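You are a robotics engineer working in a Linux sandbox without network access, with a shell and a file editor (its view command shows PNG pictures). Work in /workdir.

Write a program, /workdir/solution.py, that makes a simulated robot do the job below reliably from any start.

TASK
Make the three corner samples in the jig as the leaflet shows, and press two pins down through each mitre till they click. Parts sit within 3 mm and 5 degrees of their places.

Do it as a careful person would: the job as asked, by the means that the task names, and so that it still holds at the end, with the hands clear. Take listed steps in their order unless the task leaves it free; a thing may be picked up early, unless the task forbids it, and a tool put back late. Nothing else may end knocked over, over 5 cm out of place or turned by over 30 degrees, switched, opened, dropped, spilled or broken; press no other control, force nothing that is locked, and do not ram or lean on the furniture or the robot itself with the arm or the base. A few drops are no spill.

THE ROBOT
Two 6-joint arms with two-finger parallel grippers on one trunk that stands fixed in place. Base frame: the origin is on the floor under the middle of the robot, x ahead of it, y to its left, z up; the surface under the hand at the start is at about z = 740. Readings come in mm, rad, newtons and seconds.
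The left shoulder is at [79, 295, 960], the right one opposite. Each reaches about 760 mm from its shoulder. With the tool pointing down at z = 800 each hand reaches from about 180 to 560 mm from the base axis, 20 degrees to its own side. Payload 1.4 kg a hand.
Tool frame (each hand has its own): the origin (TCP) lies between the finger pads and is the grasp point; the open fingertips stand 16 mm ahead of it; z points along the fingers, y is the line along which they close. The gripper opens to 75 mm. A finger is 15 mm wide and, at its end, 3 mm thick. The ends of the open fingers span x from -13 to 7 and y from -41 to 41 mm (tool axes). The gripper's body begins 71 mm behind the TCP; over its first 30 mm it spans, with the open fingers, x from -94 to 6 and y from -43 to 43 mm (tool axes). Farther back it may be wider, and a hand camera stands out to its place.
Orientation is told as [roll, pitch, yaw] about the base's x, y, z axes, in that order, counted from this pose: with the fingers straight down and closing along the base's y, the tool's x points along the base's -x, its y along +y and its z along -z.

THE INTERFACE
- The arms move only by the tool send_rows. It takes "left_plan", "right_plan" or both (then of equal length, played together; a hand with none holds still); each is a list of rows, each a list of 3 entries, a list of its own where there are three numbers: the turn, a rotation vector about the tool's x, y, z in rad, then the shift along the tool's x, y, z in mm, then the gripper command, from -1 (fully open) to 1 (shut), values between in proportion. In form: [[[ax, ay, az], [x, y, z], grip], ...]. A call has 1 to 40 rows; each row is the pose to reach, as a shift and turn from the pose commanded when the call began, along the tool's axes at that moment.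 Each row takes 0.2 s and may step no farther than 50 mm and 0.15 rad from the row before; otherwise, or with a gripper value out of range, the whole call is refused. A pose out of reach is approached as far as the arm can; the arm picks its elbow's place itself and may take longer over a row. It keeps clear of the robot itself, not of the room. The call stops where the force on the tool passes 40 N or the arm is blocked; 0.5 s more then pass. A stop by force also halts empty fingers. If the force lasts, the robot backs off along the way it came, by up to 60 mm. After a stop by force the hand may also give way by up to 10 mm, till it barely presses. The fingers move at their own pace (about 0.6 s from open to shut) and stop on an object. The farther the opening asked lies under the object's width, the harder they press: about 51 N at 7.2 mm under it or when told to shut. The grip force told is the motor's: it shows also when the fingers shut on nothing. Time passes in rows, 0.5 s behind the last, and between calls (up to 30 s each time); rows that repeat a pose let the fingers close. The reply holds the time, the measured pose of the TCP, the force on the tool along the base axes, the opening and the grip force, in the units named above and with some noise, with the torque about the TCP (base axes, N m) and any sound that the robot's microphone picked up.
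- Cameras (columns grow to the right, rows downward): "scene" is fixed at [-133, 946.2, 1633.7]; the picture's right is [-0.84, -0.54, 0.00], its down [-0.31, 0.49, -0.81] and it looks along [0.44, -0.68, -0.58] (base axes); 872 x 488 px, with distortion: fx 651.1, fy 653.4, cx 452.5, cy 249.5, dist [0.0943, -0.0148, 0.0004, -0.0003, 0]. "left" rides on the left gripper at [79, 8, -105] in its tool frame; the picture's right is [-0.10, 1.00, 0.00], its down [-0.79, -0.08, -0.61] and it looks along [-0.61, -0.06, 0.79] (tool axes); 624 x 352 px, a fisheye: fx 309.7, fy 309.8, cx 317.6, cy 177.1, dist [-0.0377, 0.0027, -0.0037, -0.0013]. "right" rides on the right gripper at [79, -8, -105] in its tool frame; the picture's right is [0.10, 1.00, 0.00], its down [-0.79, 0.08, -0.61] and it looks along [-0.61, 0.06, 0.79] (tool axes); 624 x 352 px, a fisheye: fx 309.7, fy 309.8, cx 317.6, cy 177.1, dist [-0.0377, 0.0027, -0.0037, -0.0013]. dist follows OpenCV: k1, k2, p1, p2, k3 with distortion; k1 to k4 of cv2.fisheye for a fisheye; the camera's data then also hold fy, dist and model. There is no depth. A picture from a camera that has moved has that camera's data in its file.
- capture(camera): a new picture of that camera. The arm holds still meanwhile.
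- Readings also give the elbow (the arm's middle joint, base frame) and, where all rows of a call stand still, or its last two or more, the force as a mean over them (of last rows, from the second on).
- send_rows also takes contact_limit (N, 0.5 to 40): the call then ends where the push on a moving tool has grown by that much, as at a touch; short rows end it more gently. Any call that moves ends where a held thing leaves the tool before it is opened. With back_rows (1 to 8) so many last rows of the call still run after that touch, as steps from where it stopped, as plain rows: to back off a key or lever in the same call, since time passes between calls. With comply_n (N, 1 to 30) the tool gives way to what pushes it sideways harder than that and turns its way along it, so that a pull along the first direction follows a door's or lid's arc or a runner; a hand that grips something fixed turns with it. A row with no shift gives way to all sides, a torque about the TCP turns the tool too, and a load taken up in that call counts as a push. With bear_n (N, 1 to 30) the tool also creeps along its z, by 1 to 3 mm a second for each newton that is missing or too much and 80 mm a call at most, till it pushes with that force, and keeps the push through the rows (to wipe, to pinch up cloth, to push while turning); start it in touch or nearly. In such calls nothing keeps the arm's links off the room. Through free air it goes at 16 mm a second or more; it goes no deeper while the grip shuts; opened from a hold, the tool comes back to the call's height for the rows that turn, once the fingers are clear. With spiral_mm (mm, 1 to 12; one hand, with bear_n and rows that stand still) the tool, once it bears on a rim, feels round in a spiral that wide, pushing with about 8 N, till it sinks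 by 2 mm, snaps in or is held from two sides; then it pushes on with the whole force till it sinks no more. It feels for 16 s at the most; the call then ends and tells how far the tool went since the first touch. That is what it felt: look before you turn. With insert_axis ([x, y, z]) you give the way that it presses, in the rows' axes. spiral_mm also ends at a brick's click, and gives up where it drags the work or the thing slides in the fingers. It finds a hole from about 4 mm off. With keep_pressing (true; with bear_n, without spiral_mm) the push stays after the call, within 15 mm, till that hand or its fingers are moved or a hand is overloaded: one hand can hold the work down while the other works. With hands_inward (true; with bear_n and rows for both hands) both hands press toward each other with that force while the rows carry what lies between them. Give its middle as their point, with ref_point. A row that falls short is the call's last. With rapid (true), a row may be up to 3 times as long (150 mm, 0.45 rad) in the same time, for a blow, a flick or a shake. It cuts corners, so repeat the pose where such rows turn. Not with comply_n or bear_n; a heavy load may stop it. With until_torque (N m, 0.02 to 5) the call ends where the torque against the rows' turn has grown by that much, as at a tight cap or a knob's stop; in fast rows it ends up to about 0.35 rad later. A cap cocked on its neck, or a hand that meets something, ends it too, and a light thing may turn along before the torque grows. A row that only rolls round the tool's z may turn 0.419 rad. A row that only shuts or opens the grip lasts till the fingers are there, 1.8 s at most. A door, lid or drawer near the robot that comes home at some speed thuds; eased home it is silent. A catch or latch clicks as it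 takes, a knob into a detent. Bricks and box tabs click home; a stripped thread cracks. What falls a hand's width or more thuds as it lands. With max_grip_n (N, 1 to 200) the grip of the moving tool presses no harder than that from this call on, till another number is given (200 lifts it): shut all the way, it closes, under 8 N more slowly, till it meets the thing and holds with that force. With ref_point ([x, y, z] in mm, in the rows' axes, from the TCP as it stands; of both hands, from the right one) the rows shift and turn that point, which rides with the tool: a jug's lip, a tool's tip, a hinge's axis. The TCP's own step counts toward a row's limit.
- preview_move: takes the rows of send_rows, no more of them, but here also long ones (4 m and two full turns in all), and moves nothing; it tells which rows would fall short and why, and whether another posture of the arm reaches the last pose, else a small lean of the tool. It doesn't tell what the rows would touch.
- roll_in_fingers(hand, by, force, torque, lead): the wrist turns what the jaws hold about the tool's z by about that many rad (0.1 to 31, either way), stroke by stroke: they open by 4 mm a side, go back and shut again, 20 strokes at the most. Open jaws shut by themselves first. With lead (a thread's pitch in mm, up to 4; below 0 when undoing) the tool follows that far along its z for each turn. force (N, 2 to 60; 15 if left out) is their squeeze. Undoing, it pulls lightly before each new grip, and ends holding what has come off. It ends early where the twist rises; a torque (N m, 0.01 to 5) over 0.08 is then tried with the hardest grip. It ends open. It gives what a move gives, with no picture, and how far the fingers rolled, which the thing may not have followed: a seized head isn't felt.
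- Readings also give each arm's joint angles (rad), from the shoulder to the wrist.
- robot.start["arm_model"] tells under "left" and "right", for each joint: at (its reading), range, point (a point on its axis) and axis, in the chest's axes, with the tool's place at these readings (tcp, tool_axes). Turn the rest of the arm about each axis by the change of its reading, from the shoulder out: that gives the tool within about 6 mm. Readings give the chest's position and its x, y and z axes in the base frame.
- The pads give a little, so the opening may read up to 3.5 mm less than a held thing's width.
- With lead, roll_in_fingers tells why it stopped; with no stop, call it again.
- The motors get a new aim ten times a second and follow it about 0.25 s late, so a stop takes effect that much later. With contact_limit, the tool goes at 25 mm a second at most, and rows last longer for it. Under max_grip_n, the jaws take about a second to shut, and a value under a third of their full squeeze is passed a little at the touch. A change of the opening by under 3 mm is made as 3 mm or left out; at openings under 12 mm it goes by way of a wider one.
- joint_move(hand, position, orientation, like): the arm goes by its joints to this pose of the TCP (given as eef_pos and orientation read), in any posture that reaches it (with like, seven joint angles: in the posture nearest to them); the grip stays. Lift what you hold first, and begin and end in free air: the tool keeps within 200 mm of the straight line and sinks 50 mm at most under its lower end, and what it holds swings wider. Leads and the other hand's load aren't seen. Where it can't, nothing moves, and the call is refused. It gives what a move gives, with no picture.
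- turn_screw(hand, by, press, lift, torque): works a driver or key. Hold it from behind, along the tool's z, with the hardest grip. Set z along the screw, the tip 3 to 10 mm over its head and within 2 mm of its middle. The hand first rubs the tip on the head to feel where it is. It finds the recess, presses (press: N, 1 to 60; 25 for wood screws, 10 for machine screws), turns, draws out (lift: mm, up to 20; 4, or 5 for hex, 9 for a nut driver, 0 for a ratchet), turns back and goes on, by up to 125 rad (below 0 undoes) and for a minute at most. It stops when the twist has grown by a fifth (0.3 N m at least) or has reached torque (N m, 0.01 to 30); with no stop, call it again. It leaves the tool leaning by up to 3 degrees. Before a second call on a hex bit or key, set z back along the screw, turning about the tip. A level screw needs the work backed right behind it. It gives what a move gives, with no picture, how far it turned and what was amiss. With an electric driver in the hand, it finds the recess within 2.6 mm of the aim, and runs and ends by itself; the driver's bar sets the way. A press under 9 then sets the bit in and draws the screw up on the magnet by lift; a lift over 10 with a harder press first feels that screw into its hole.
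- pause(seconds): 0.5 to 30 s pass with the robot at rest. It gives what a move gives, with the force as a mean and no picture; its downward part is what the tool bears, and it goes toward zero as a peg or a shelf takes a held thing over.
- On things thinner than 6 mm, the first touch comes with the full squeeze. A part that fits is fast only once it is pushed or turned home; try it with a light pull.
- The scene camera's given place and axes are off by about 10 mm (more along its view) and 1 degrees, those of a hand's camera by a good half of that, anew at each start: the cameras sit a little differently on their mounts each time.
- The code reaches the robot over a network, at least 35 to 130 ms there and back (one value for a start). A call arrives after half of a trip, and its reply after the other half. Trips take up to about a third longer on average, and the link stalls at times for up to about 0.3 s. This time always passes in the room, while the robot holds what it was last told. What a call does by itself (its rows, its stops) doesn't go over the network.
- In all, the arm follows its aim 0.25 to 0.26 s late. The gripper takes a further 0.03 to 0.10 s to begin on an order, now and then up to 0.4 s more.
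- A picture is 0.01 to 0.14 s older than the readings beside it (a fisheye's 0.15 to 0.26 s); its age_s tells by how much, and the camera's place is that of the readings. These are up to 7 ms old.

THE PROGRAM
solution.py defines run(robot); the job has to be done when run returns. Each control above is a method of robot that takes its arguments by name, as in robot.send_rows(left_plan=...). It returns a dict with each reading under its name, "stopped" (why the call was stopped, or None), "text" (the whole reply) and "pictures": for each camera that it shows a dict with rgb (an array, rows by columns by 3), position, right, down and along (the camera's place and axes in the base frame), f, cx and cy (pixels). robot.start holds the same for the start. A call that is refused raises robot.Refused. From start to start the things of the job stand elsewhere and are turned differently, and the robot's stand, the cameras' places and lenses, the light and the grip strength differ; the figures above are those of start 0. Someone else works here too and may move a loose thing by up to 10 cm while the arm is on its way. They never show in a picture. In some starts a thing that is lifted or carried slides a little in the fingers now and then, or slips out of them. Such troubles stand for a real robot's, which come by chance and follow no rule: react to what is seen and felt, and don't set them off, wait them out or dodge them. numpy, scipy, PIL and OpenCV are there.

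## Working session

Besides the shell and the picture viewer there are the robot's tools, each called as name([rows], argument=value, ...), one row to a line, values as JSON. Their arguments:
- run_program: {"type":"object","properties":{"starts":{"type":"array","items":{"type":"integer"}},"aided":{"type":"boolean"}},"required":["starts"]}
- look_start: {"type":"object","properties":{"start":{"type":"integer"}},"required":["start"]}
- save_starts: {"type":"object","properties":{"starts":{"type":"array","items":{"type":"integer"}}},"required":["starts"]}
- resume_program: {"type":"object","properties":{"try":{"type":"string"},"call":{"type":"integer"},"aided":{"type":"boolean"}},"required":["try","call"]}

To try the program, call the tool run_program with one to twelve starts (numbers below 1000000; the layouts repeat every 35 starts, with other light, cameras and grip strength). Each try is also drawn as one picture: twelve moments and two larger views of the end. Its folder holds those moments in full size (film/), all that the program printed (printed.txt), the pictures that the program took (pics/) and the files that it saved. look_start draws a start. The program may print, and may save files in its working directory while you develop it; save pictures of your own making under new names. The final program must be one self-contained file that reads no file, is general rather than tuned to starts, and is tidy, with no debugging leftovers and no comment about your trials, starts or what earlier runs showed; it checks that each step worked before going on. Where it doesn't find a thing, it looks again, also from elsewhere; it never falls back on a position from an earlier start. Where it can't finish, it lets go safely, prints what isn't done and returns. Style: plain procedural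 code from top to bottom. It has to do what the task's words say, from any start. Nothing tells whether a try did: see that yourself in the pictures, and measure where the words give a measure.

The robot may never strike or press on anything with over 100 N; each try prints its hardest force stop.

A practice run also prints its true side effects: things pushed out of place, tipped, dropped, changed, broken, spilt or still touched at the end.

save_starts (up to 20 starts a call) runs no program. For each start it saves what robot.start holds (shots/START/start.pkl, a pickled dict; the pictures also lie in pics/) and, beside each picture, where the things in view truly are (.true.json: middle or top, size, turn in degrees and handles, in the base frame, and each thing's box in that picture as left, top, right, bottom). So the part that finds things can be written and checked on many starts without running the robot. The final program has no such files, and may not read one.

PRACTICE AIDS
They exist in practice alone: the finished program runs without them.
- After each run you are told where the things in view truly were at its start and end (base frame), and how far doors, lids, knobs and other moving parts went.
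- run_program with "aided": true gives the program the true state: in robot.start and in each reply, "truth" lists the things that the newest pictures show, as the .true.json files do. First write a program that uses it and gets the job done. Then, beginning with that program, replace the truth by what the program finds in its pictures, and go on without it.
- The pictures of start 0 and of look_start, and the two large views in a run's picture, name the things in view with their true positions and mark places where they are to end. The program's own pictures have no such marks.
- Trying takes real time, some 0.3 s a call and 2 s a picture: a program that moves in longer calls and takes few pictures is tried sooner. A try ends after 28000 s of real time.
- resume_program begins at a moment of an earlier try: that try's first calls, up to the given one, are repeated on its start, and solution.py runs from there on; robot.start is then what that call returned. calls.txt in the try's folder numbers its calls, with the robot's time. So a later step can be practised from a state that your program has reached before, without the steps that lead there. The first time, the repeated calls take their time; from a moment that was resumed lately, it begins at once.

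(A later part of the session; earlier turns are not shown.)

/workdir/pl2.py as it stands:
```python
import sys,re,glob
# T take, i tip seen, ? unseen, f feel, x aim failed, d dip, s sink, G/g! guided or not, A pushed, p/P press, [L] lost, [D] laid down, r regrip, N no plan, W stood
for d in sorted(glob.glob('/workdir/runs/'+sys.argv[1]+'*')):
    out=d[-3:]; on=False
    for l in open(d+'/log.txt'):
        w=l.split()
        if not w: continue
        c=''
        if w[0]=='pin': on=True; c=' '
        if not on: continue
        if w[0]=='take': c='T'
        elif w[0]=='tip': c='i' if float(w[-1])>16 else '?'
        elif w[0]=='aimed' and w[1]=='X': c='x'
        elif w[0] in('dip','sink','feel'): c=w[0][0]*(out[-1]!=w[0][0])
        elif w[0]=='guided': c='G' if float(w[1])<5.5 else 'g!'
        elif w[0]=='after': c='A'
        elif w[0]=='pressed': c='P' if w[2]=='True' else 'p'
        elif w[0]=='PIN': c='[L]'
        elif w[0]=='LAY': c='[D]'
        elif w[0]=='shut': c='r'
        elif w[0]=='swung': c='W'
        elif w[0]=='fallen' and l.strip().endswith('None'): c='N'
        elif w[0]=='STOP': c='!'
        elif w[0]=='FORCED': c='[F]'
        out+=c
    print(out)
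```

run_program(starts=[456,473,476,477,479,480,482,484,485,486,487,489], aided=true)

```text
start 456: the program ran to its end; ended at 2304 s after 1631 calls; force stops 0; side effects: sample pin is still touched; picture: runs/050_start456/film.png
truly, at the start (base frame, mm): upright sample leg middle [329.0, 112.0, 799.0], turned -96.0 degrees; lying sample leg middle [360.0, -345.0, 764.0], turned 41.0 degrees; upright sample leg middle [682.0, 76.0, 784.0], turned 89.0 degrees; lying sample leg middle [322.0, 25.0, 764.0], turned 73.0 degrees; upright sample leg middle [385.0, -86.0, 799.0], turned -22.0 degrees; lying sample leg middle [386.0, -244.0, 764.0], turned -41.0 degrees; corner sample job board middle [480.0, -82.0, 757.0], turned -90.0 degrees; pinning jig middle [540.0, -82.0, 798.0], turned -90.0 degrees; keepsake button middle [333.0, 438.0, 750.0], turned -90.0 degrees
truly, at the end (base frame, mm): upright sample leg middle [541.0, 78.0, 811.0], turned -90.0 degrees; lying sample leg middle [541.0, 43.0, 846.0], turned -90.0 degrees; upright sample leg middle [666.0, 24.0, 749.0], turned 4.0 degrees; lying sample leg middle [322.0, 25.0, 764.0], turned 73.0 degrees; upright sample leg middle [540.0, -172.0, 811.0], turned -90.0 degrees; lying sample leg middle [540.0, -207.0, 846.0], turned -90.0 degrees; corner pin middle [541.0, 86.0, 849.0], turned -88.0 degrees; corner pin middle [535.0, 71.0, 884.0], turned -55.0 degrees; corner pin middle [420.0, -63.0, 761.0], turned -91.0 degrees; corner pin middle [420.0, -103.0, 761.0], turned -91.0 degrees; pinning jig middle [540.0, -82.0, 798.0], turned -90.0 degrees; corner sample job board middle [480.0, -82.0, 757.0], turned -90.0 degrees; leaflet middle [806.0, -105.0, 873.0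], turned -81.0 degrees
TIME CAP
seated [1, 0, 1, 1, 0, 1] pinned 3 t 2304 pics 429 cpu 321 real 4304

start 473: the program ran to its end; ended at 2306 s after 1465 calls; force stops 0; side effects: none; picture: runs/050_start473/film.png
truly, at the start (base frame, mm): upright sample leg middle [392.0, 378.0, 799.0], turned 80.0 degrees; lying sample leg middle [663.0, -357.0, 764.0], turned -60.0 degrees; upright sample leg middle [513.0, 27.0, 799.0], turned -128.0 degrees; lying sample leg middle [423.0, -393.0, 764.0], turned 9.0 degrees; upright sample leg middle [674.0, 108.0, 799.0], turned 63.0 degrees; lying sample leg middle [393.0, -44.0, 764.0], turned -100.0 degrees; corner sample job board middle [530.0, 18.0, 757.0], turned -90.0 degrees; pinning jig middle [590.0, 18.0, 798.0], turned -90.0 degrees
truly, at the end (base frame, mm): upright sample leg middle [589.0, 177.0, 811.0], turned -90.0 degrees; lying sample leg middle [409.0, 201.0, 764.0], turned 90.0 degrees; upright sample leg middle [589.0, 52.0, 811.0], turned -90.0 degrees; lying sample leg middle [588.0, 17.0, 846.0], turned -90.0 degrees; upright sample leg middle [589.0, -73.0, 811.0], turned -90.0 degrees; lying sample leg middle [589.0, -108.0, 846.0], turned -90.0 degrees; corner pin middle [469.0, -42.0, 761.0], turned -90.0 degrees; corner pin middle [469.0, -82.0, 761.0], turned -90.0 degrees; pinning jig middle [589.0, 17.0, 798.0], turned -90.0 degrees; corner sample job board middle [530.0, 18.0, 757.0], turned -90.0 degrees; leaflet middle [869.0, 0.0, 873.0], turned -89.0 degrees; keepsake button middle [383.0, 538.0, 750.0], turned -90.0 degrees; peg holder middle [383.0, 598.0, 744.0], turned -90.0 degrees; keepsake plate middle [383.0, 638.0, 750.0], turned -90.0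 degrees
TIME CAP
seated [1, 1, 1, 0, 1, 0] pinned 0 t 2306 pics 261 cpu 253 real 4086

start 476: the program ran to its end; ended at 1211 s after 992 calls; force stops 0; side effects: none; picture: runs/050_start476/film.png
truly, at the start (base frame, mm): upright sample leg middle [571.0, 355.0, 758.0], turned -6.0 degrees; lying sample leg middle [684.0, -460.0, 749.0], turned 115.0 degrees; upright sample leg middle [404.0, 70.0, 799.0], turned 8.0 degrees; lying sample leg middle [413.0, -300.0, 764.0], turned -40.0 degrees; upright sample leg middle [468.0, 165.0, 799.0], turned 17.0 degrees; lying sample leg middle [343.0, -514.0, 764.0], turned 154.0 degrees; keepsake button middle [333.0, 388.0, 750.0], turned -90.0 degrees; corner sample job board middle [480.0, -132.0, 757.0], turned -90.0 degrees; pinning jig middle [540.0, -132.0, 798.0], turned -90.0 degrees
truly, at the end (base frame, mm): upright sample leg middle [540.0, 28.0, 811.0], turned -91.0 degrees; lying sample leg middle [540.0, -7.0, 846.0], turned -91.0 degrees; upright sample leg middle [540.0, -97.0, 811.0], turned -90.0 degrees; lying sample leg middle [540.0, -132.0, 846.0], turned -90.0 degrees; upright sample leg middle [539.0, -222.0, 811.0], turned -90.0 degrees; lying sample leg middle [540.0, -257.0, 846.0], turned -90.0 degrees; keepsake button middle [333.0, 388.0, 750.0], turned -90.0 degrees; peg holder middle [333.0, 448.0, 744.0], turned -90.0 degrees
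seated [1, 1, 1, 1, 1, 1] pinned 6 t 1211 pics 260 cpu 148 real 2902

start 477: the program ran to its end; ended at 1471 s after 1216 calls; force stops 0; side effects: none; picture: runs/050_start477/film.png
truly, at the start (base frame, mm): upright sample leg middle [436.0, 274.0, 799.0], turned -112.0 degrees; lying sample leg middle [423.0, -277.0, 764.0], turned 138.0 degrees; upright sample leg middle [449.0, 90.0, 799.0], turned -4.0 degrees; lying sample leg middle [340.0, -256.0, 758.0], turned -85.0 degrees; upright sample leg middle [541.0, 208.0, 799.0], turned 75.0 degrees; lying sample leg middle [367.0, -132.0, 764.0], turned -62.0 degrees; corner sample job board middle [480.0, -82.0, 757.0], turned -90.0 degrees; pinning jig middle [540.0, -82.0, 798.0], turned -90.0 degrees; keepsake button middle [333.0, 438.0, 750.0], turned -90.0 degrees
truly, at the end (base frame, mm): upright sample leg middle [539.0, 78.0, 811.0], turned -90.0 degrees; lying sample leg middle [540.0, 43.0, 846.0], turned -90.0 degrees; upright sample leg middle [540.0, -47.0, 811.0], turned -90.0 degrees; lying sample leg middle [540.0, -82.0, 846.0], turned -90.0 degrees; upright sample leg middle [539.0, -172.0, 811.0], turned -90.0 degrees; lying sample leg middle [540.0, -207.0, 846.0], turned -90.0 degrees; corner pin middle [539.0, 86.0, 851.0], turned -91.0 degrees
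seated [1, 1, 1, 1, 1, 1] pinned 6 t 1471 pics 305 cpu 129 real 3318

start 479: the program ran to its end; ended at 927 s after 822 calls; force stops 0; side effects: none; picture: runs/050_start479/film.png
truly, at the start (base frame, mm): upright sample leg middle [563.0, 279.0, 799.0], turned 113.0 degrees; lying sample leg middle [501.0, -286.0, 764.0], turned -124.0 degrees; upright sample leg middle [446.0, 231.0, 799.0], turned -159.0 degrees; lying sample leg middle [287.0, -192.0, 764.0], turned -158.0 degrees; upright sample leg middle [342.0, 382.0, 799.0], turned -47.0 degrees; lying sample leg middle [269.0, -299.0, 764.0], turned -61.0 degrees; corner sample job board middle [430.0, -32.0, 757.0], turned -90.0 degrees; pinning jig middle [490.0, -32.0, 798.0], turned -90.0 degrees; keepsake button middle [283.0, 488.0, 750.0], turned -90.0 degrees
truly, at the end (base frame, mm): upright sample leg middle [490.0, 128.0, 811.0], turned -90.0 degrees; lying sample leg middle [490.0, 93.0, 846.0], turned -90.0 degrees; upright sample leg middle [490.0, 3.0, 811.0], turned -90.0 degrees; lying sample leg middle [490.0, -32.0, 846.0], turned -91.0 degrees; upright sample leg middle [490.0, -122.0, 811.0], turned -90.0 degrees; lying sample leg middle [490.0, -157.0, 846.0], turned -90.0 degrees; corner pin middle [491.0, 136.0, 849.0], turned -71.0 degrees; keepsake button middle [283.0, 488.0, 750.0], turned -90.0 degrees; peg holder middle [283.0, 548.0, 744.0], turned -90.0 degrees
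seated [1, 1, 1, 1, 1, 1] pinned 6 t 927 pics 238 cpu 66 real 2371

start 480: the program ran to its end; ended at 1030 s after 882 calls; force stops 0; side effects: none; picture: runs/050_start480/film.png
truly, at the start (base frame, mm): upright sample leg middle [600.0, 357.0, 749.0], turned -38.0 degrees; lying sample leg middle [518.0, -364.0, 764.0], turned 73.0 degrees; upright sample leg middle [524.0, 172.0, 799.0], turned -12.0 degrees; lying sample leg middle [240.0, -367.0, 764.0], turned -17.0 degrees; upright sample leg middle [239.0, 19.0, 799.0], turned 178.0 degrees; lying sample leg middle [285.0, -261.0, 764.0], turned 177.0 degrees; pinning jig middle [440.0, 18.0, 798.0], turned -90.0 degrees; corner sample job board middle [380.0, 18.0, 757.0], turned -90.0 degrees; leaflet middle [696.0, -68.0, 873.0], turned -100.0 degrees
truly, at the end (base frame, mm): upright sample leg middle [440.0, 178.0, 811.0], turned -90.0 degrees; lying sample leg middle [441.0, 143.0, 846.0], turned -90.0 degrees; upright sample leg middle [441.0, 53.0, 811.0], turned -90.0 degrees; lying sample leg middle [441.0, 18.0, 846.0], turned -90.0 degrees; upright sample leg middle [440.0, -72.0, 811.0], turned -90.0 degrees; lying sample leg middle [440.0, -107.0, 846.0], turned -90.0 degrees; corner pin middle [440.0, 186.0, 850.0], turned -106.0 degrees; keepsake button middle [233.0, 538.0, 750.0], turned -90.0 degrees; peg holder middle [233.0, 598.0, 744.0], turned -90.0 degrees
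seated [1, 1, 1, 1, 1, 1] pinned 6 t 1030 pics 230 cpu 72 real 2616

start 482: the program ran to its end; ended at 1084 s after 871 calls; force stops 0; side effects: none; picture: runs/050_start482/film.png
truly, at the start (base frame, mm): upright sample leg middle [513.0, 372.0, 799.0], turned -171.0 degrees; lying sample leg middle [477.0, -439.0, 764.0], turned 177.0 degrees; upright sample leg middle [524.0, 218.0, 799.0], turned 119.0 degrees; lying sample leg middle [270.0, -396.0, 764.0], turned 41.0 degrees; upright sample leg middle [332.0, 179.0, 799.0], turned 108.0 degrees; lying sample leg middle [624.0, -348.0, 755.0], turned 161.0 degrees; corner sample job board middle [430.0, -32.0, 757.0], turned -90.0 degrees; pinning jig middle [490.0, -32.0, 798.0], turned -90.0 degrees; keepsake button middle [283.0, 488.0, 750.0], turned -90.0 degrees
truly, at the end (base frame, mm): upright sample leg middle [489.0, 128.0, 811.0], turned -90.0 degrees; lying sample leg middle [490.0, 93.0, 846.0], turned -90.0 degrees; upright sample leg middle [490.0, 3.0, 811.0], turned -90.0 degrees; lying sample leg middle [490.0, -32.0, 846.0], turned -90.0 degrees; upright sample leg middle [490.0, -122.0, 811.0], turned -90.0 degrees; lying sample leg middle [490.0, -157.0, 846.0], turned -90.0 degrees; corner pin middle [489.0, 136.0, 851.0], turned -72.0 degrees; corner pin middle [490.0, 2.0, 850.0], turned -84.0 degrees
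seated [1, 1, 1, 1, 1, 1] pinned 6 t 1084 pics 236 cpu 87 real 2551

start 484: the program ran to its end; ended at 1423 s after 1269 calls; force stops 0; side effects: none; picture: runs/050_start484/film.png
truly, at the start (base frame, mm): upright sample leg middle [667.0, 468.0, 799.0], turned 11.0 degrees; lying sample leg middle [530.0, -343.0, 764.0], turned 27.0 degrees; upright sample leg middle [469.0, 213.0, 799.0], turned -138.0 degrees; lying sample leg middle [682.0, -261.0, 764.0], turned -38.0 degrees; upright sample leg middle [396.0, 83.0, 799.0], turned -105.0 degrees; lying sample leg middle [468.0, -166.0, 764.0], turned 2.0 degrees; corner sample job board middle [530.0, 68.0, 757.0], turned -90.0 degrees; pinning jig middle [590.0, 68.0, 798.0], turned -90.0 degrees
truly, at the end (base frame, mm): upright sample leg middle [589.0, 228.0, 811.0], turned -90.0 degrees; lying sample leg middle [589.0, 192.0, 846.0], turned -90.0 degrees; upright sample leg middle [590.0, 103.0, 811.0], turned -90.0 degrees; lying sample leg middle [590.0, 67.0, 846.0], turned -90.0 degrees; upright sample leg middle [590.0, -22.0, 811.0], turned -90.0 degrees; lying sample leg middle [590.0, -57.0, 846.0], turned -90.0 degrees; keepsake button middle [383.0, 588.0, 750.0], turned -90.0 degrees; peg holder middle [383.0, 648.0, 744.0], turned -90.0 degrees; keepsake plate middle [383.0, 688.0, 750.0], turned -90.0 degrees
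seated [1, 1, 1, 1, 1, 1] pinned 6 t 1423 pics 315 cpu 113 real 3359

start 485: the program ran to its end; ended at 1052 s after 852 calls; force stops 0; side effects: none; picture: runs/050_start485/film.png
truly, at the start (base frame, mm): upright sample leg middle [346.0, 56.0, 799.0], turned 43.0 degrees; lying sample leg middle [376.0, -420.0, 764.0], turned -93.0 degrees; upright sample leg middle [462.0, 132.0, 799.0], turned -31.0 degrees; lying sample leg middle [278.0, -318.0, 764.0], turned 6.0 degrees; upright sample leg middle [412.0, 140.0, 799.0], turned 96.0 degrees; lying sample leg middle [303.0, -433.0, 764.0], turned -120.0 degrees; corner sample job board middle [430.0, -132.0, 757.0], turned -90.0 degrees; pinning jig middle [490.0, -132.0, 798.0], turned -90.0 degrees; keepsake button middle [283.0, 388.0, 750.0], turned -90.0 degrees
truly, at the end (base frame, mm): upright sample leg middle [490.0, 28.0, 811.0], turned -90.0 degrees; lying sample leg middle [490.0, -7.0, 846.0], turned -90.0 degrees; upright sample leg middle [490.0, -97.0, 811.0], turned -90.0 degrees; lying sample leg middle [490.0, -132.0, 846.0], turned -90.0 degrees; upright sample leg middle [490.0, -222.0, 811.0], turned -90.0 degrees; lying sample leg middle [490.0, -257.0, 846.0], turned -90.0 degrees; keepsake button middle [283.0, 388.0, 750.0], turned -90.0 degrees; keepsake plate middle [283.0, 488.0, 750.0], turned -90.0 degrees; peg holder middle [283.0, 448.0, 744.0], turned -90.0 degrees; corner sample job board middle [430.0, -132.0, 757.0], turned -90.0 degrees; pinning jig middle [490.0, -132.0, 798.0], turned -90.0 degrees
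seated [1, 1, 1, 1, 1, 1] pinned 6 t 1052 pics 233 cpu 84 real 2683

start 486: the program ran to its end; ended at 2308 s after 1322 calls; force stops 0; side effects: sample lying red on the floor; picture: runs/050_start486/film.png
truly, at the start (base frame, mm): upright sample leg middle [379.0, 46.0, 799.0], turned -88.0 degrees; lying sample leg middle [643.0, -482.0, 764.0], turned -17.0 degrees; upright sample leg middle [752.0, 210.0, 749.0], turned 42.0 degrees; lying sample leg middle [404.0, -333.0, 764.0], turned 36.0 degrees; upright sample leg middle [409.0, 420.0, 754.0], turned -19.0 degrees; lying sample leg middle [577.0, -420.0, 758.0], turned -90.0 degrees; keepsake button middle [382.0, 438.0, 750.0], turned -89.0 degrees; peg holder middle [383.0, 498.0, 744.0], turned -90.0 degrees; keepsake plate middle [383.0, 538.0, 750.0], turned -90.0 degrees
truly, at the end (base frame, mm): upright sample leg middle [589.0, 78.0, 811.0], turned -90.0 degrees; lying sample leg middle [590.0, 43.0, 846.0], turned -90.0 degrees; upright sample leg middle [590.0, -47.0, 811.0], turned -90.0 degrees; lying sample leg middle [587.0, -82.0, 855.0], turned -85.0 degrees; upright sample leg middle [591.0, -172.0, 811.0], turned -90.0 degrees; corner pin middle [589.0, 86.0, 855.0], turned -23.0 degrees; corner pin middle [471.0, -22.0, 761.0], turned -90.0 degrees; corner pin middle [471.0, -102.0, 761.0], turned -90.0 degrees; corner pin middle [471.0, -142.0, 761.0], turned -90.0 degrees; corner pin middle [471.0, -182.0, 761.0], turned -90.0 degrees; pinning jig middle [590.0, -82.0, 798.0], turned -90.0 degrees; corner sample job board middle [530.0, -82.0, 757.0], turned -90.0 degrees; leaflet middle [829.0, -56.0, 873.0], turned -87.0 degrees; keepsake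 button middle [371.0, 440.0, 750.0], turned -96.0 degrees
TIME CAP
seated [1, 1, 1, 0, 1, 1] pinned 1 t 2308 pics 336 cpu 551 real 4164

start 487: the program ran to its end; ended at 1095 s after 891 calls; force stops 0; side effects: none; picture: runs/050_start487/film.png
truly, at the start (base frame, mm): upright sample leg middle [251.0, 400.0, 799.0], turned 13.0 degrees; lying sample leg middle [338.0, -343.0, 764.0], turned 79.0 degrees; upright sample leg middle [492.0, 439.0, 799.0], turned 144.0 degrees; lying sample leg middle [408.0, -352.0, 764.0], turned 77.0 degrees; upright sample leg middle [472.0, 278.0, 799.0], turned 110.0 degrees; lying sample leg middle [226.0, -343.0, 764.0], turned -94.0 degrees; pinning jig middle [440.0, 18.0, 798.0], turned -90.0 degrees; corner sample job board middle [380.0, 18.0, 757.0], turned -90.0 degrees; leaflet middle [702.0, 16.0, 873.0], turned -97.0 degrees
truly, at the end (base frame, mm): upright sample leg middle [440.0, 178.0, 811.0], turned -90.0 degrees; lying sample leg middle [440.0, 143.0, 846.0], turned -90.0 degrees; upright sample leg middle [440.0, 53.0, 811.0], turned -90.0 degrees; lying sample leg middle [440.0, 18.0, 846.0], turned -90.0 degrees; upright sample leg middle [440.0, -72.0, 811.0], turned -90.0 degrees; lying sample leg middle [440.0, -107.0, 846.0], turned -90.0 degrees; corner pin middle [440.0, 186.0, 849.0], turned -105.0 degrees; peg holder middle [233.0, 598.0, 744.0], turned -90.0 degrees
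seated [1, 1, 1, 1, 1, 1] pinned 6 t 1095 pics 241 cpu 82 real 2659

start 489: the program ran to its end; ended at 1114 s after 936 calls; force stops 0; side effects: none; picture: runs/050_start489/film.png
truly, at the start (base frame, mm): upright sample leg middle [662.0, 373.0, 799.0], turned -155.0 degrees; lying sample leg middle [585.0, -427.0, 758.0], turned -19.0 degrees; upright sample leg middle [682.0, 152.0, 799.0], turned 25.0 degrees; lying sample leg middle [399.0, -424.0, 764.0], turned -29.0 degrees; upright sample leg middle [602.0, 251.0, 799.0], turned 132.0 degrees; lying sample leg middle [380.0, -239.0, 764.0], turned -149.0 degrees; keepsake button middle [383.0, 488.0, 750.0], turned -90.0 degrees; peg holder middle [383.0, 548.0, 744.0], turned -90.0 degrees; keepsake plate middle [383.0, 588.0, 750.0], turned -90.0 degrees; corner sample job board middle [530.0, -32.0, 757.0], turned -90.0 degrees; pinning jig middle [590.0, -32.0, 798.0], turned -90.0 degrees
truly, at the end (base frame, mm): upright sample leg middle [589.0, 128.0, 811.0], turned -90.0 degrees; lying sample leg middle [589.0, 93.0, 846.0], turned -90.0 degrees; upright sample leg middle [590.0, 3.0, 811.0], turned -91.0 degrees; lying sample leg middle [590.0, -32.0, 846.0], turned -91.0 degrees; upright sample leg middle [590.0, -122.0, 811.0], turned -90.0 degrees; lying sample leg middle [590.0, -157.0, 846.0], turned -90.0 degrees; keepsake button middle [383.0, 488.0, 750.0], turned -90.0 degrees; peg holder middle [383.0, 548.0, 744.0], turned -90.0 degrees; keepsake plate middle [383.0, 588.0, 750.0], turned -90.0 degrees
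seated [1, 1, 1, 1, 1, 1] pinned 6 t 1114 pics 234 cpu 83 real 2800
```

```bash
cd /workdir && python pl2.py 050; ./lg 050_start473 170 | head -150
```

```text
456 TidsGAdP T?id??idsGAdP TidsGAdP TiW?if?id?idsiWif??Wif??[D][L]rr!WrrWiWiWiWif?i[D][L]rrWifiWif?i[D][L]rrWiWiWiWi
473
476 TididsGAdP TididsGAdP TidsGAdP TidsGAdP TidsGAdP TidsGAdP
477 TidsGAdP TidsGAdP TidsGAdP TidsGAdP TidsGAdP TidsGAdP
479 TidsGAdP TidsGAdP TidsGAdP TidsGAdP TididsGAdP TidsGAdP
480 TidsGAdP TidsGAdP TidsGAdP TidsGAdP TidsGAdP TidsGAdP
482 TidsGAdP TidsGAdP TidsGAdP TidsGAdP TidsGAdP TidsGAdP
484 TidsGAdP TidsGAdP TidididididsGAdP TidsGAdP TididsGAdP TidsGAdP
485 TidsGAdP TidsGAdP TidsGAdP TidsGAdP TidsGAdP TidsGAdP
486 TidsifidifidifidsGiWifidsGAdP TidsGA
487 TidsGAdP TidsGAdP TidsGAdP TidsGAdP TidsGAdP TidsGAdP
489 TidsGAdP TidsGAdP TidsGAdP TidsGAdP TidsGAdP TidsGAdP
 found 1 14 missing []
 odd 1410 [('l', (29.8), (3.0), (0.31), 20), ('l', (29.8), 3, (0.26), 32), ('l', (29.8), 3, (0.31), 25), ('l', (29.8), 3, (0.26), 22), ('l', (29.8), 3, (0.29), 27), ('l',
upright red t 79 left n2 c11.9 w30 skew2.9 from [135. 93. 72.] [0.7 -0.17 -0.7 ] to [-125. 69. 72.] [0.36 -0.62 -0.69] rest
 leg 15 0.30 6 [-0.7 -0.1 -0.1 0.6 -1.5 -13.2]
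 leg 16 0.00 0 [0. 0. 0. 0. 0. 0.]
 found 1 20 missing []
 odd 1464 [('l', (29.8), 3, (0.32), 29), ('l', (29.8), 3, (0.31), 25), ('l', (29.8), 3, (0.35), 20), ('l', (29.8), 3, (0.35), 19), ('l', (29.8), (1.6), (0.19), 21), ('l',
upright red t 173 left n2 c12.2 w30 skew3.2 from [135. 93. 71.] [0.7 -0.2 -0.69] to [-125. 68. 71.] [0.37 -0.63 -0.68] rest
 leg 21 0.34 5 [-0.3 -0.4 -0. 0.7 -0.8 23.2]
 leg 22 0.00 0 [0. 0. 0. 0. 0. 0.]
 gap 30.4 [0.7 0.6 0.2 3.3 -5.8 5.1]
 open | true [-164 120 -53] y108 t90 
 rests 25 0.08 108 [0.3 5.8 -3.9 32.2 -1.6 -34.4]
 found 1 29 missing []
upright red t 281 right n3 c14.9 w30 skew0.0 from [-105. 33. 22.] [-0.05 0.17 -0.98] to [-117. -182. 22.] [0.13 -0.12 -0.98] rest
 leg 30 0.43 126 [0. -0.4 0.1 -0.2 -4.8 -1.1]
 leg 31 0.40 131 [0. -0.2 0. -0.3 -0.5 -0. ]
 gap 29.2 [0.2 -0. -1.6 -2.4 3.2 1.9]
 open | true [-181 -89 -53] y-42 t90 
 rests 34 0.56 126 [-0.3 0.2 -0. 9.7 6.3 1. ]
upright red t 327 left n2 c10.7 w30 skew0.0 from [-122. -178. 20.] [0.48 -0.43 -0.77] to [-120. 131. 52.] [-0. -0.77 -0.64] rest
 leg 35 0.63 139 [-0.4 -0.1 -0.1 2.5 0.9 -0.4]
 leg 36 0.55 99 [-0. -0. -0. -0.5 1.3 -0.5]
 gap 29.1 [-0.2 0.3 -0.4 3.2 5.1 -3.3]
 open | true [-180 209 -12] y90 t0 
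 rests 39 0.65 139 [-0.2 -0.7 0.7 -1.6 1.3 0.6]
upright red t 368 right n1 c5.3 w30 skew0.0 from [-120. 112. 70.] [0. 0.5 -0.87] to [53. -90. 112.] [0.5 0. -0.87] seat0.6
 leg 40 0.44 156 [0. 0.1 -0.4 1.4 0.1 -5.7]
 leg 41 0.52 130 [0.1 1.3 -0.4 4.6 0.6 -1.9]
 gap 29.2 [-0.2 -0.5 1. -3.5 -3.6 4.6]
 foot [2.59 0.49 41.79] [0.2 0.6 5.6] | true [0 1 43] y1 t2 
 foot [0.18 -0.71 36.12] [4.3 2.6 0. ] | true [-2 0 36] y1 t2 
 open | true [0 0 0] y0 t0 
 sits 47 [0.42 0.2 0.16 0.14 0.13 0.13 0.11 0.15 0.08] [1 0 0 0 0 0 0 0 0] [0. -0.4 -0.3 -6.2 6. 4.5] | true [-1 0 0] y0 t0 
upright grey t 420 left n1 c5.4 w30 skew0.0 from [-21. 12. 69.] [0.51 -0.39 -0.77] to [56. 35. 111.] [0.64 0. -0.77] seat0.6
 leg 48 0.42 120 [-0.4 0.3 -0.2 0.6 -4.2 27.8]
 leg 49 0.43 92 [-0.1 0.1 0.1 -4.1 1.6 -6.4]
 gap 29.2 [0.7 -0.6 0.3 -4.9 -2.8 -1.6]
 foot [-0.72 0.82 41.47] [-1.2 0.5 3.9] | true [1 0 42] y0 t0 
 foot [-1.25 0.34 36.96] [-2.4 1.6 -0.5] | true [0 0 37] y0 t1 
 open | true [-1 0 0] y0 t0 
 sits 55 [0.51 0.37 0.27 0.27 0.26 0.25 0.24 0.1 0.13] [1 0 0 0 0 0 0 0 0] [-0.1 -0.4 -0. -2.9 4.4 -1.2] | true [-1 0 0] y0 t0 
upright black t 468 left n2 c8.2 w18 skew0.0 from [-138. 359. 61.] [0. -0. -1.] to [-119. 61. 61.] [0. 0. -1.] rest
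 leg 56 0.42 106 [-0.2 -0.6 -0.3 1.5 -0.9 -13.1]
 leg 57 0.35 73 [-0.3 0.1 -0.1 -1.2 -1.2 10.8]
 gap 17.0 [-0.4 -0.3 -0.9 -1.6 0.8 -1.9]
 open | true [-181 -99 -12] y-30 t0 
 rests 60 0.38 116 [0.3 0.7 1.8 -0.8 -1.8 -12. ]
upright black t 499 left n1 c5.2 w30 skew0.0 from [-127. 64. 70.] [0.43 -0.26 -0.87] to [53. 160. 112.] [0.5 0. -0.87] seat0.6
 leg 61 0.58 151 [0.2 -0.2 -0.4 -4.6 -6.2 23.2]
 leg 62 0.59 130 [0.8 -0.4 -0.4 -3.3 -3.6 -5.3]
 gap 29.2 [0.4 -1. 0.4 -2.4 -0.2 -0.3]
 foot [0.29 0.64 42.03] [-0.8 -0.1 5.1] | true [0 1 42] y0 t0 
 foot [-1.05 0.16 37.62] [0.5 -0.2 0.2] | true [-1 0 38] y0 t0 
 open | true [-1 0 0] y0 t0 
 sits 68 [0.55 0.27 0.25 0.26 0.25 0.26 0.21 0.13 0.16] [1 0 0 0 0 0 0 0 0] [0.3 -0.2 -0.3 -3.1 0.5 -3.7] | true [-1 0 0] y0 t0 
lying red t 535 right n1 c6.2 w18 skew0.0 from [-139. -77. 35.] [0.09 0.49 -0.87] to [56. -140. 122.] [0.12 0.5 -0.86] seat1.7
 leg 69 0.02 96 [-1. -0.8 -0. 1.4 -0.9 -32.2]
 found 1 73 missing []
lying red t 589 left n3 c39.2 w30 skew0.0 from [-128. -76. 20.] [-0.14 -0.63 -0.77] to [-120. 251. 52.] [-0. -0.77 -0.64] rest
 leg 74 0.42 151 [-0.6 0. -0.4 -3.5 -6.5 3.4]
 leg 75 0.24 90 [-0. -0.3 0.1 1.2 1.9 -4.3]
 gap 29.2 [2.9 -2.1 0.7 -5.6 -8.7 1.3]
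 open | true [-178 364 -47] y262 t90 
 rests 78 0.30 156 [0.2 -1.9 -1.3 -5.7 3. 6.6]
lying red t 640 left n2 c34.2 w18 skew0.0 from [-121. 239. 61.] [0.17 0. -0.98] to [-120. 243. 61.] [-0. -0.17 -0.98] rest
 leg 79 0.51 94 [-0.2 0.5 -0.2 -3.5 -6. -3.2]
 leg 80 0.54 93 [-0.2 0. 0. -0.9 -0.5 -2. ]
 gap 17.2 [-0.4 0.6 -0.7 2.4 3.7 -1.2]
 open | true [-180 366 -47] y269 t90 
 rests 83 0.64 135 [0.1 0.7 0.6 -3.3 -1.3 1.8]
lying red t 666 left n1 c31.2 w18 skew0.0 from [-120. 260. 87.] [0. -0.77 -0.64] to [51. -88. 120.] [0.31 -0.64 -0.7 ] seat23.8
 leg 84 0.44 121 [0. 0.1 -0.1 -5.6 1.8 -4.4]
 leg 85 0.43 68 [-0.1 0.4 -0.1 0.2 1. 5.1]
 gap 17.0 [0.8 -0.6 0.5 0.2 1.9 2.8]
 down tilt 24 lift 6.8 [5.41 -3.69 11.43] [-0.6 0.7 2.9] | true [-3 2 6] y0 t27 
 down tilt 24 lift 6.8 [5.52 -2.43 11.06] [-1.1 -0.7 2.1] | true [-3 3 6] y0 t27 
 down tilt 24 lift 6.8 [6. -3.44 12.69] [0.3 0.9 1. ] | true [-3 3 6] y0 t27 
 down tilt 24 lift 6.8 [0.53 -11.1 38.01] [-9.8 4.5 7.1] | true [-24 3 9] y-2 t23 
 down tilt 24 lift 6.8 [-13.49 -0.27 15.24] [-1.2 -1. 1.2] | true [-23 7 9] y-1 t22 
 down tilt 24 lift 6.8 [-13.8 0.38 15.14] [-2.7 2.6 2.5] | true [-23 8 9] y-1 t22 
 down tilt 24 lift 6.8 [13.93 -8.77 17.73] [3.7 -1.3 4.3] | true [-1 2 5] y0 t26 
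 down tilt 24 lift 6.8 [13.64 -7.49 21.56] [1.7 -2.4 3. ] | true [-2 3 6] y0 t26 
 down tilt 24 lift 6.8 [10.08 -5.11 14.82] [4.2 -2.5 1.3] | true [-2 3 6] y0 t26 
 down tilt 24 lift 6.8 [-14.68 7.6 -29.47] [-5. 2.6 -0.9] | true [-28 17 -37] y-1 t20 
 open | true [-88 24 -82] y13 t180 
 sits 96 [0.16 0.15 0.05 0.05 0.16 0.04] [1 0 0 0 0 0] [-0.3 -0.1 -1.3 2. -3.4 -4. ] | true [-88 24 -82] y13 t180 
 sits 97 [0.19 0.15 0.08 0.06 0.12 0.06] [1 0 0 0 0 0] [-0.2 0. -1.6 -0.5 -12. -1.1] | true [-88 24 -82] y13 t180 
 sits 98 [0.13 0.09 0.06 0.11 0.09 0.06] [1 0 0 0 0 0] [0. 0.3 -1.7 0.8 -10.1 -1.8] | true [-88 24 -82] y13 t180 
 sits 99 [0.18 0.18 0.03 0.1 0.14 0.08] [1 0 0 0 0 0] [-0.3 -0.1 -1.1 2.5 -1.9 -5. ] | true [-88 24 -82] y13 t180 
 sits 100 [0.07 0.17 0.07 0.06 0.1 0.08] [1 0 0 0 0 0] [-0.1 -0.1 0.4 -1.5 7.3 -5.9] | true [-88 24 -82] y13 t180 
 sits 101 [0.15 0.14 0.1 0.05 0.07 0.07] [1 0 0 0 0 0] [-0.1 -0.1 -1.5 3.6 -8.5 -1.3] | true [-88 24 -82] y13 t180 
 found 1 105 missing []
lying red t 883 right n3 c37.3 w18 skew0.0 from [-23. -121. 24.] [-0.04 0.17 -0.98] to [-135. -104. 24.] [0.12 -0.13 -0.98] rest
 leg 106 0.51 137 [0.1 -0.5 -0.1 -12.2 -3.3 -2.5]
 leg 107 0.37 138 [-0.2 0.1 -0.1 -2.2 0.9 0.4]
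 gap 17.2 [-0.7 -1. -0.1 -4.2 -1.7 0.4]
 open | true [-181 4 -82] y223 t180 
 rests 110 0.46 141 [0.1 0.1 -0. 0.9 9.8 -2.5]
lying red t 927 right n2 c34.1 w18 skew0.0 from [-116. -125. 22.] [-0.34 0.37 -0.87] to [-120. 233. 56.] [0. 0.87 -0.5 ] rest
 leg 111 0.53 145 [-0. 0.6 -0.1 1.6 5.3 6.3]
 leg 112 0.48 147 [0. 0. 0.2 -3.1 4.3 -0.1]
 gap 17.2 [4.3 -3.5 0.1 -23.3 -18.7 -1.9]
 open | true [-178 364 -47] y269 t90 
 rests 115 0.36 87 [1. -0.7 0.2 13.1 -4.9 -9.5]
lying red t 960 left n1 c29.9 w18 skew0.0 from [-118. 258. 87.] [-0.01 -0.77 -0.64] to [51. -88. 120.] [0.31 -0.64 -0.7 ] seat23.8
 leg 116 0.46 123 [-0.1 -0.3 -0.2 -0.5 -0.4 13.7]
 leg 117 0.40 67 [0.1 0.3 -0.1 0.6 1.1 6.8]
 gap 17.0 [0.1 -0.6 0.7 1.1 -1. 0.5]
 other destination
 open | true [-180 363 -47] y269 t90 
 rests 120 0.46 127 [-0.5 -1.1 -0.8 8.7 2.5 0.1]
 found 1 124 missing []
lying red t 1046 left n1 c35.6 w18 skew0.0 from [-120. 257. 87.] [-0.01 -0.77 -0.64] to [50. -88. 120.] [0.36 -0.64 -0.68] seat29.6
 leg 125 0.46 129 [-0. -0.2 -0.2 -0.8 1.1 21.2]
 leg 126 0.43 68 [-0.1 0.2 -0.1 0.9 0.8 2.3]
 gap 17.2 [0. 2.1 0.4 -9.4 1.2 15.7]
 down tilt 28 lift 6.8 [2.88 -0.46 -0.65] [-1.6 0.7 0.3] | true [2 2 6] y0 t28 
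 down tilt 28 lift 6.8 [-0.56 -0.31 -1.59] [-0.3 0. 2.9] | true [-1 1 5] y0 t28 
 open | true [0 -1 4] y0 t39 
 sits 131 [0.15 0.09 0.11 0.43 0.16 0.07] [1 0 0 0 0 0] [-0.7 0.2 -0.9 -1.4 -16.6 -2.4] | true [0 -1 4] y0 t39 
lying grey t 1122 right n2 c10.9 w18 skew0.0 from [-107. -411. 28.] [-0. 0. -1.] to [-120. -180. 28.] [-0. -0. -1.] rest
 leg 132 0.69 94 [0.4 -0.3 -0.1 -0.4 3.2 -0.9]
 leg 133 0.70 94 [-0. 0. -0.2 -1.7 0.9 0.1]
 gap 17.2 [-0.2 0.3 0.1 3.8 -0.7 0.5]
 open | true [-181 -180 -82] y39 t0 
 rests 136 0.73 94 [-0.2 0.3 0.6 -9.3 -2.8 1.6]
lying grey t 1148 right n1 c7.9 w18 skew0.0 from [-93. -214. 35.] [-0.21 0.27 -0.94] to [56. -44. 122.] [0.13 0.34 -0.93] seat1.7
 leg 137 0.84 69 [-0.1 0.2 0. 0. 0.3 4.5]
 leg 138 0.81 74 [0.4 0.1 0.1 2.6 1.4 -1.8]
 gap 17.2 [-0.4 1. 0.8 -0.2 1. 3.6]
 down tilt 8 lift 5.6 [1.67 1.64 -2.04] [3.2 0.5 2. ] | true [0 2 6] y0 t8 
 open | true [0 -1 4] y0 t38 
 sits 143 [0.38 0.1 0.17 0.54 0.17 0.22] [1 0 0 0 0 0] [-0.3 -0.1 -0.5 2.6 -0.4 4.9] | true [0 -1 4] y0 t38 
lying grey t 1186 right n2 c12.5 w18 skew0.0 from [47. 26. 117.] [0.57 0.35 -0.74] to [-97. -107. 35.] [0.3 0.17 -0.94] rest
 leg 144 0.69 75 [-0.4 -0.9 -0.1 -0.3 -2.7 -1. ]
 leg 145 0.66 94 [0.2 0.3 -0.3 -3.3 -1.7 -1.8]
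 gap 17.2 [0.9 0.3 1.1 -2. -8.6 -5.8]
 open | true [-182 -119 -82] y-60 t0 
 rests 148 0.75 82 [-1.2 -0.2 0.4 -10. -25.8 -0.8]
lying grey t 1215 right n1 c7.7 w18 skew0.0 from [-162. -143. 34.] [0.56 0.32 -0.77] to [56. -47. 121.] [0.11 0.64 -0.76] seat1.7
 leg 149 0.58 125 [-0.5 0.1 0.1 4.8 0. -1. ]
 leg 150 0.58 60 [0.1 -0.6 0.1 -3.5 3.9 -8.4]
 gap 17.2 [-0.5 2. 0.3 7.5 2.4 7.8]
 down tilt 8 lift 5.6 [0.32 0.83 -0.95] [3.8 0.9 0.6] | true [0 0 6] y0 t8 
 open | true [0 -1 4] y0 t39 
 sits 155 [0.1 0.22 0.2 0.59 0.11 0.14] [1 0 0 0 0 0] [-0.3 -0.3 -0.7 -2.2 -6.4 14.9] | true [0 -1 4] y0 t39 
lying grey t 1266 right n2 c12.9 w18 skew0.0 from [47. 26. 116.] [0.59 0.35 -0.73] to [-97. -107. 35.] [0.3 0.17 -0.94] rest
 leg 156 0.69 80 [-0.2 0.8 0. -1.4 -1.1 0.3]
 leg 157 0.69 92 [-0.3 -0.8 0.1 5.2 2.5 6.3]
```

```bash
cd /workdir && sed -n '/lying grey t 1148/,/lying grey t 1266/p' runs/050_start473/log.txt | cut -c1-170 | grep -v "slid\|grasp\| leg "; ./lg 050_start473 150 | sed -n '151,400p' | grep -v "^ leg\|^ gap\|^ rests" | head -90
```

```text
lying grey t 1148 right n1 c7.9 w18 skew0.0 from [ -93. -214.   35.] [-0.21  0.27 -0.94] to [ 56. -44. 122.] [ 0.13  0.34 -0.93] seat1.7
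  gap 17.2 [-0.4  1.   0.8 -0.2  1.   3.6]
  above [-0.5  0.8  9.   1.9  1.4 -3.7]
  down tilt 8 lift 5.6 [ 1.67  1.64 -2.04] [3.2 0.5 2. ] | true [0 2 6] y0 t8 
  lean | true [ 2  2 13] y0 t9 
  free 21.1 | true [0 2 7] y4 t18 
  tip [-11.29 -40.17 110.03] [-11.15 -41.   109.85] | true [0 2 7] y5 t20 
  tip [-11.29 -40.17 110.03] [ -6.97 -40.54 121.54] | true [1 2 9] y7 t10 
  open | true [ 0 -1  4] y0 t38 
  sits 143 [0.38 0.1  0.17 0.54 0.17 0.22] [1 0 0 0 0 0] [-0.3 -0.1 -0.5  2.6 -0.4  4.9] | true [ 0 -1  4] y0 t38 
lying grey t 1186 right n2 c12.5 w18 skew0.0 from [ 47.  26. 117.] [ 0.57  0.35 -0.74] to [ -97. -107.   35.] [ 0.3   0.17 -0.94] rest
  gap 17.2 [ 0.9  0.3  1.1 -2.  -8.6 -5.8]
  open | true [-182 -119  -82] y-60 t0 
  rests 148 0.75 82 [ -1.2  -0.2   0.4 -10.  -25.8  -0.8]
lying grey t 1215 right n1 c7.7 w18 skew0.0 from [-162. -143.   34.] [ 0.56  0.32 -0.77] to [ 56. -47. 121.] [ 0.11  0.64 -0.76] seat1.7
  gap 17.2 [-0.5  2.   0.3  7.5  2.4  7.8]
  above [-1.7 -0.3  3.  -8.2 17.8 -0.7]
  down tilt 8 lift 5.6 [ 0.32  0.83 -0.95] [3.8 0.9 0.6] | true [0 0 6] y0 t8 
  lean | true [ 2  1 14] y0 t9 
  free 21.2 | true [0 2 7] y4 t20 
  tip [-11.12 -39.89 105.8 ] [-10.33 -40.49 111.7 ] | true [1 2 7] y5 t18 
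  tip [-11.12 -39.89 105.8 ] [ -8.35 -38.48 120.37] | true [ 0 -1  4] y0 t37 
  open | true [ 0 -1  4] y0 t39 
  sits 155 [0.1  0.22 0.2  0.59 0.11 0.14] [1 0 0 0 0 0] [-0.3 -0.3 -0.7 -2.2 -6.4 14.9] | true [ 0 -1  4] y0 t39 
lying grey t 1266 right n2 c12.9 w18 skew0.0 from [ 47.  26. 116.] [ 0.59  0.35 -0.73] to [ -97. -107.   35.] [ 0.3   0.17 -0.94] rest
 open | true [-181 -120 -82] y-60 t0 
lying grey t 1304 right n1 c8.1 w18 skew0.0 from [-161. -144. 34.] [0.56 0.32 -0.77] to [56. -47. 121.] [0.11 0.64 -0.76] seat1.7
 down tilt 8 lift 5.6 [0.17 0.4 1.43] [3.7 1.7 0.2] | true [0 0 7] y0 t8 
 open | true [1 -1 0] y0 t0 
 sits 167 [0.64 0.19 0.11 0.11 0.15 0.25] [1 0 0 0 0 0] [0.2 -0.4 -0.2 5.6 7.2 0.2] | true [1 -1 0] y0 t0 
lying black t 1356 right n2 c15.5 w18 skew0.0 from [135. -377. 32.] [0.4 -0.66 -0.64] to [-119. 182. 32.] [0.37 0.67 -0.64] rest
 open | true [-178 57 -82] y151 t0 
lying black t 1397 left n1 c10.6 w18 skew0.0 from [-122. 175. 34.] [0.31 0.56 -0.77] to [55. 132. 122.] [0.15 -0.64 -0.75] seat5.2
 down tilt 11 lift 6.8 [7.56 -0.41 6.61] [-1.6 0.4 1.7] | true [0 2 6] y0 t12 
 down tilt 11 lift 6.8 [6.26 -1.21 6.19] [-2.5 1.3 3. ] | true [-1 2 6] y0 t12 
 down tilt 11 lift 6.8 [6.12 -0.74 5.44] [0.2 1.3 2.9] | true [-1 2 6] y0 t12 
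 down tilt 11 lift 6.8 [8.04 -0.27 8.89] [-0.2 -0.3 1.4] | true [-2 3 6] y0 t12 
 down tilt 11 lift 6.8 [6.03 0.6 7.2 ] [2.2 0. 1. ] | true [-2 4 6] y0 t12 
 down tilt 11 lift 6.8 [5.35 0.03 6.1 ] [-1.7 0. 0.8] | true [-2 3 6] y0 t12 
 down tilt 11 lift 6.8 [8.1 -0.95 11.34] [0. -0.2 2.3] | true [-3 3 8] y0 t12 
 down tilt 11 lift 6.8 [7.57 0.66 10.25] [0.4 0.1 0.4] | true [-3 4 8] y1 t12 
 down tilt 11 lift 6.8 [8.2 0.34 11.17] [0. 0.5 0.7] | true [-3 4 8] y1 t12 
 down tilt 11 lift 6.8 [7.22 -0.78 10.33] [0.3 0.7 1.3] | true [-2 2 6] y0 t12 
 down tilt 11 lift 6.8 [6.15 -0.57 10.03] [3.4 -0.3 2.1] | true [-2 2 6] y0 t12 
 down tilt 11 lift 6.8 [7.31 -0.98 11.51] [0.7 0.4 2.4] | true [-2 2 6] y0 t12 
 other destination
 open | true [-89 115 -82] y90 t0 
 found 1 189 missing []
lying black t 1576 left n1 c10.4 w18 skew0.0 from [-35. 240. 34.] [0.64 0.01 -0.77] to [55. 132. 122.] [0.15 -0.64 -0.75] seat5.2
 down tilt 11 lift 6.8 [7.01 -0.75 6.28] [-1.9 0.6 0.3] | true [-2 2 6] y0 t12 
 down tilt 11 lift 6.8 [6.02 -0.85 5.84] [-0.3 1.3 2.5] | true [-2 2 6] y0 t12 
 down tilt 11 lift 6.8 [5.87 -0.74 5.82] [1. 0. 0.6] | true [-2 2 6] y0 t12 
 down tilt 11 lift 6.8 [6.54 1.01 6.29] [-2.7 0.5 -2.3] | true [-3 2 8] y0 t13 
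 down tilt 11 lift 6.8 [5.69 0.67 6.31] [1.2 -1. 1.5] | true [-2 1 6] y0 t12 
 down tilt 11 lift 6.8 [6.12 -0.19 5.71] [-2.1 -0.7 -1.3] | true [-2 1 6] y0 t12 
 down tilt 11 lift 6.8 [3.93 -0.88 7.77] [-0.4 0.6 1.9] | true [-4 1 9] y0 t12 
 down tilt 11 lift 6.8 [3.97 -0.24 7.64] [-2.4 -0.1 0.8] | true [-4 1 9] y0 t12 
 down tilt 11 lift 6.8 [4.23 -0.63 6.3 ] [-0.5 -0.7 0. ] | true [-4 1 8] y0 t12 
 down tilt 11 lift 6.8 [5.38 -0.22 6.54] [0.2 -0.3 0.9] | true [-2 1 7] y0 t13 
 down tilt 11 lift 6.8 [4.47 -0.21 5.84] [-1.5 -0.2 1.5] | true [-2 2 6] y0 t12 
 down tilt 11 lift 6.8 [4.56 -0.32 5.89] [-1.4 0.2 0.1] | true [-2 1 6] y0 t12 
 other destination
 open | true [-11 114 -82] y90 t0 
 found 1 206 missing []
lying black t 1753 left n1 c10.4 w18 skew0.0 from [43. 240. 34.] [0.64 -0. -0.77] to [55. 132. 122.] [0.15 -0.64 -0.75] seat5.2
 down tilt 11 lift 6.8 [4.63 -0.02 6.18] [1.4 0.1 1.4] | true [-2 2 6] y0 t12 
 down tilt 11 lift 6.8 [4.07 -0.2 5.56] [3.1 0. 4.2] | true [-2 2 6] y0 t12 
 down tilt 11 lift 6.8 [3.79 -0.17 4.84] [-1.3 0.2 1.5] | true [-2 2 6] y0 t12 
 down tilt 11 lift 6.8 [4.74 -0.31 6.43] [1.7 0.7 -0.5] | true [-3 2 6] y0 t12 
 down tilt 11 lift 6.8 [4.2 -0.17 5.1 ] [0.4 -0.8 1.4] | true [-2 2 6] y0 t12 
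 down tilt 11 lift 6.8 [4.22 -0.35 4.96] [-0.3 -1. 1.2] | true [-2 2 6] y0 t12 
 down tilt 11 lift 6.8 [3.7 -0.08 8.25] [-3.5 0.3 1. ] | true [-4 2 9] y0 t12 
 down tilt 11 lift 6.8 [5.01 0.6 6.91] [0.4 -0.5 1.8] | true [-3 2 7] y0 t12 
 down tilt 11 lift 6.8 [4.95 -0.6 5.04] [-1. 0.7 1.7] | true [-3 1 6] y0 t12 
 down tilt 11 lift 6.8 [5.76 0.3 7.41] [-2.4 -0.5 -1. ] | true [-3 3 7] y0 t12 
 down tilt 11 lift 6.8 [5.05 0.43 6.88] [-1.6 0.5 -0.1] | true [-3 3 6] y0 t12 
 down tilt 11 lift 6.8 [4.64 -0.09 6.67] [1.6 0.5 0.8] | true [-3 2 6] y0 t12 
 other destination
 open | true [-12 114 -82] y90 t0 
 found 1 223 missing []
lying black t 1932 left n1 c10.5 w18 skew0.0 from [32. 240. 34.] [0.64 -0. -0.77] to [55. 142. 122.] [0.15 -0.64 -0.75] seat5.2
 found 1 229 missing []
lying black t 2007 left n2 c17.3 w30 skew0.0 from [-18. 276. 20.] [0.63 -0.12 -0.77] to [-125. 111. 52.] [0.38 0.66 -0.64] rest
 open | true [-179 -3 -47] y266 t90 
lying black t 2049 left n1 c11.6 w18 skew0.0 from [-136. 132. 46.] [0.75 -0.43 -0.5 ] to [55. 121. 122.] [0.17 -0.5 -0.85] seat5.2
 other destination
 open | true [-180 -65 -47] y266 t90 
 found 1 243 missing []
lying black t 2118 left n1 c11.3 w18 skew0.0 from [-136. 70. 46.] [0.75 -0.43 -0.5 ] to [55. 121. 122.] [0.17 -0.5 -0.85] seat5.2
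 down tilt 11 lift 6.8 [7.02 0.04 7.52] [1.1 0.4 3.3] | true [-3 0 6] y0 t12 
 down tilt 11 lift 6.8 [6.35 0.17 7. ] [2.4 0.1 2.1] | true [-3 0 6] y0 t13 
 down tilt 11 lift 6.8 [6.7 -0.33 8.27] [-1. -0.1 1.8] | true [-3 -1 6] y0 t13 
 down tilt 11 lift 6.8 [5.32 -0.07 9.99] [-1.6 1.5 4.1] | true [-3 0 8] y1 t11 
 down tilt 11 lift 6.8 [5.18 -0.17 9.9 ] [0. 0.3 3.2] | true [-3 1 8] y1 t11 
 down tilt 11 lift 6.8 [4.42 -0.07 9.77] [0.4 0.1 1.4] | true [-3 1 8] y1 t11 
 down tilt 11 lift 6.8 [5.72 0.19 10.05] [-0.5 1.3 0.9] | true [-3 0 8] y1 t12 
 down tilt 11 lift 6.8 [4.27 0.15 9.32] [-1.9 0.7 3.5] | true [-3 0 8] y1 t12 
 down tilt 11 lift 6.8 [4.68 0.09 9.38] [0.1 -0.2 1.4] | true [-3 0 8] y1 t12 
 down tilt 11 lift 6.8 [5.01 -0.39 10.75] [-3.8 2. 1.3] | true [-3 1 8] y1 t12 
 down tilt 11 lift 6.8 [3.92 -0.59 11.21] [2. 1.9 4.5] | true [-3 1 8] y1 t12 
 down tilt 11 lift 6.8 [4.4 -0.43 12.02] [-0.7 -0.1 -0.2] | true [-4 1 8] y1 t12 
 other destination
 open | true [-181 58 -82] y180 t1 
lying red t 2256 right n1 c7.8 w18 skew0.0 from [48. -102. 115.] [0.47 0.65 -0.6 ] to [57. -102. 119.] [0.07 0.64 -0.76] seat1.2
 down tilt 6 lift 3.8 [0.05 0.44 2.99] [1.5 -1. 3.2] | true [-1 -1 9] y0 t6 
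 down tilt 6 lift 3.8 [-0.82 -1.05 -1.45] [2.2 1.8 0.7] | true [-2 -1 4] y0 t5 
 open | true [-1 -1 0] y0 t0 
```

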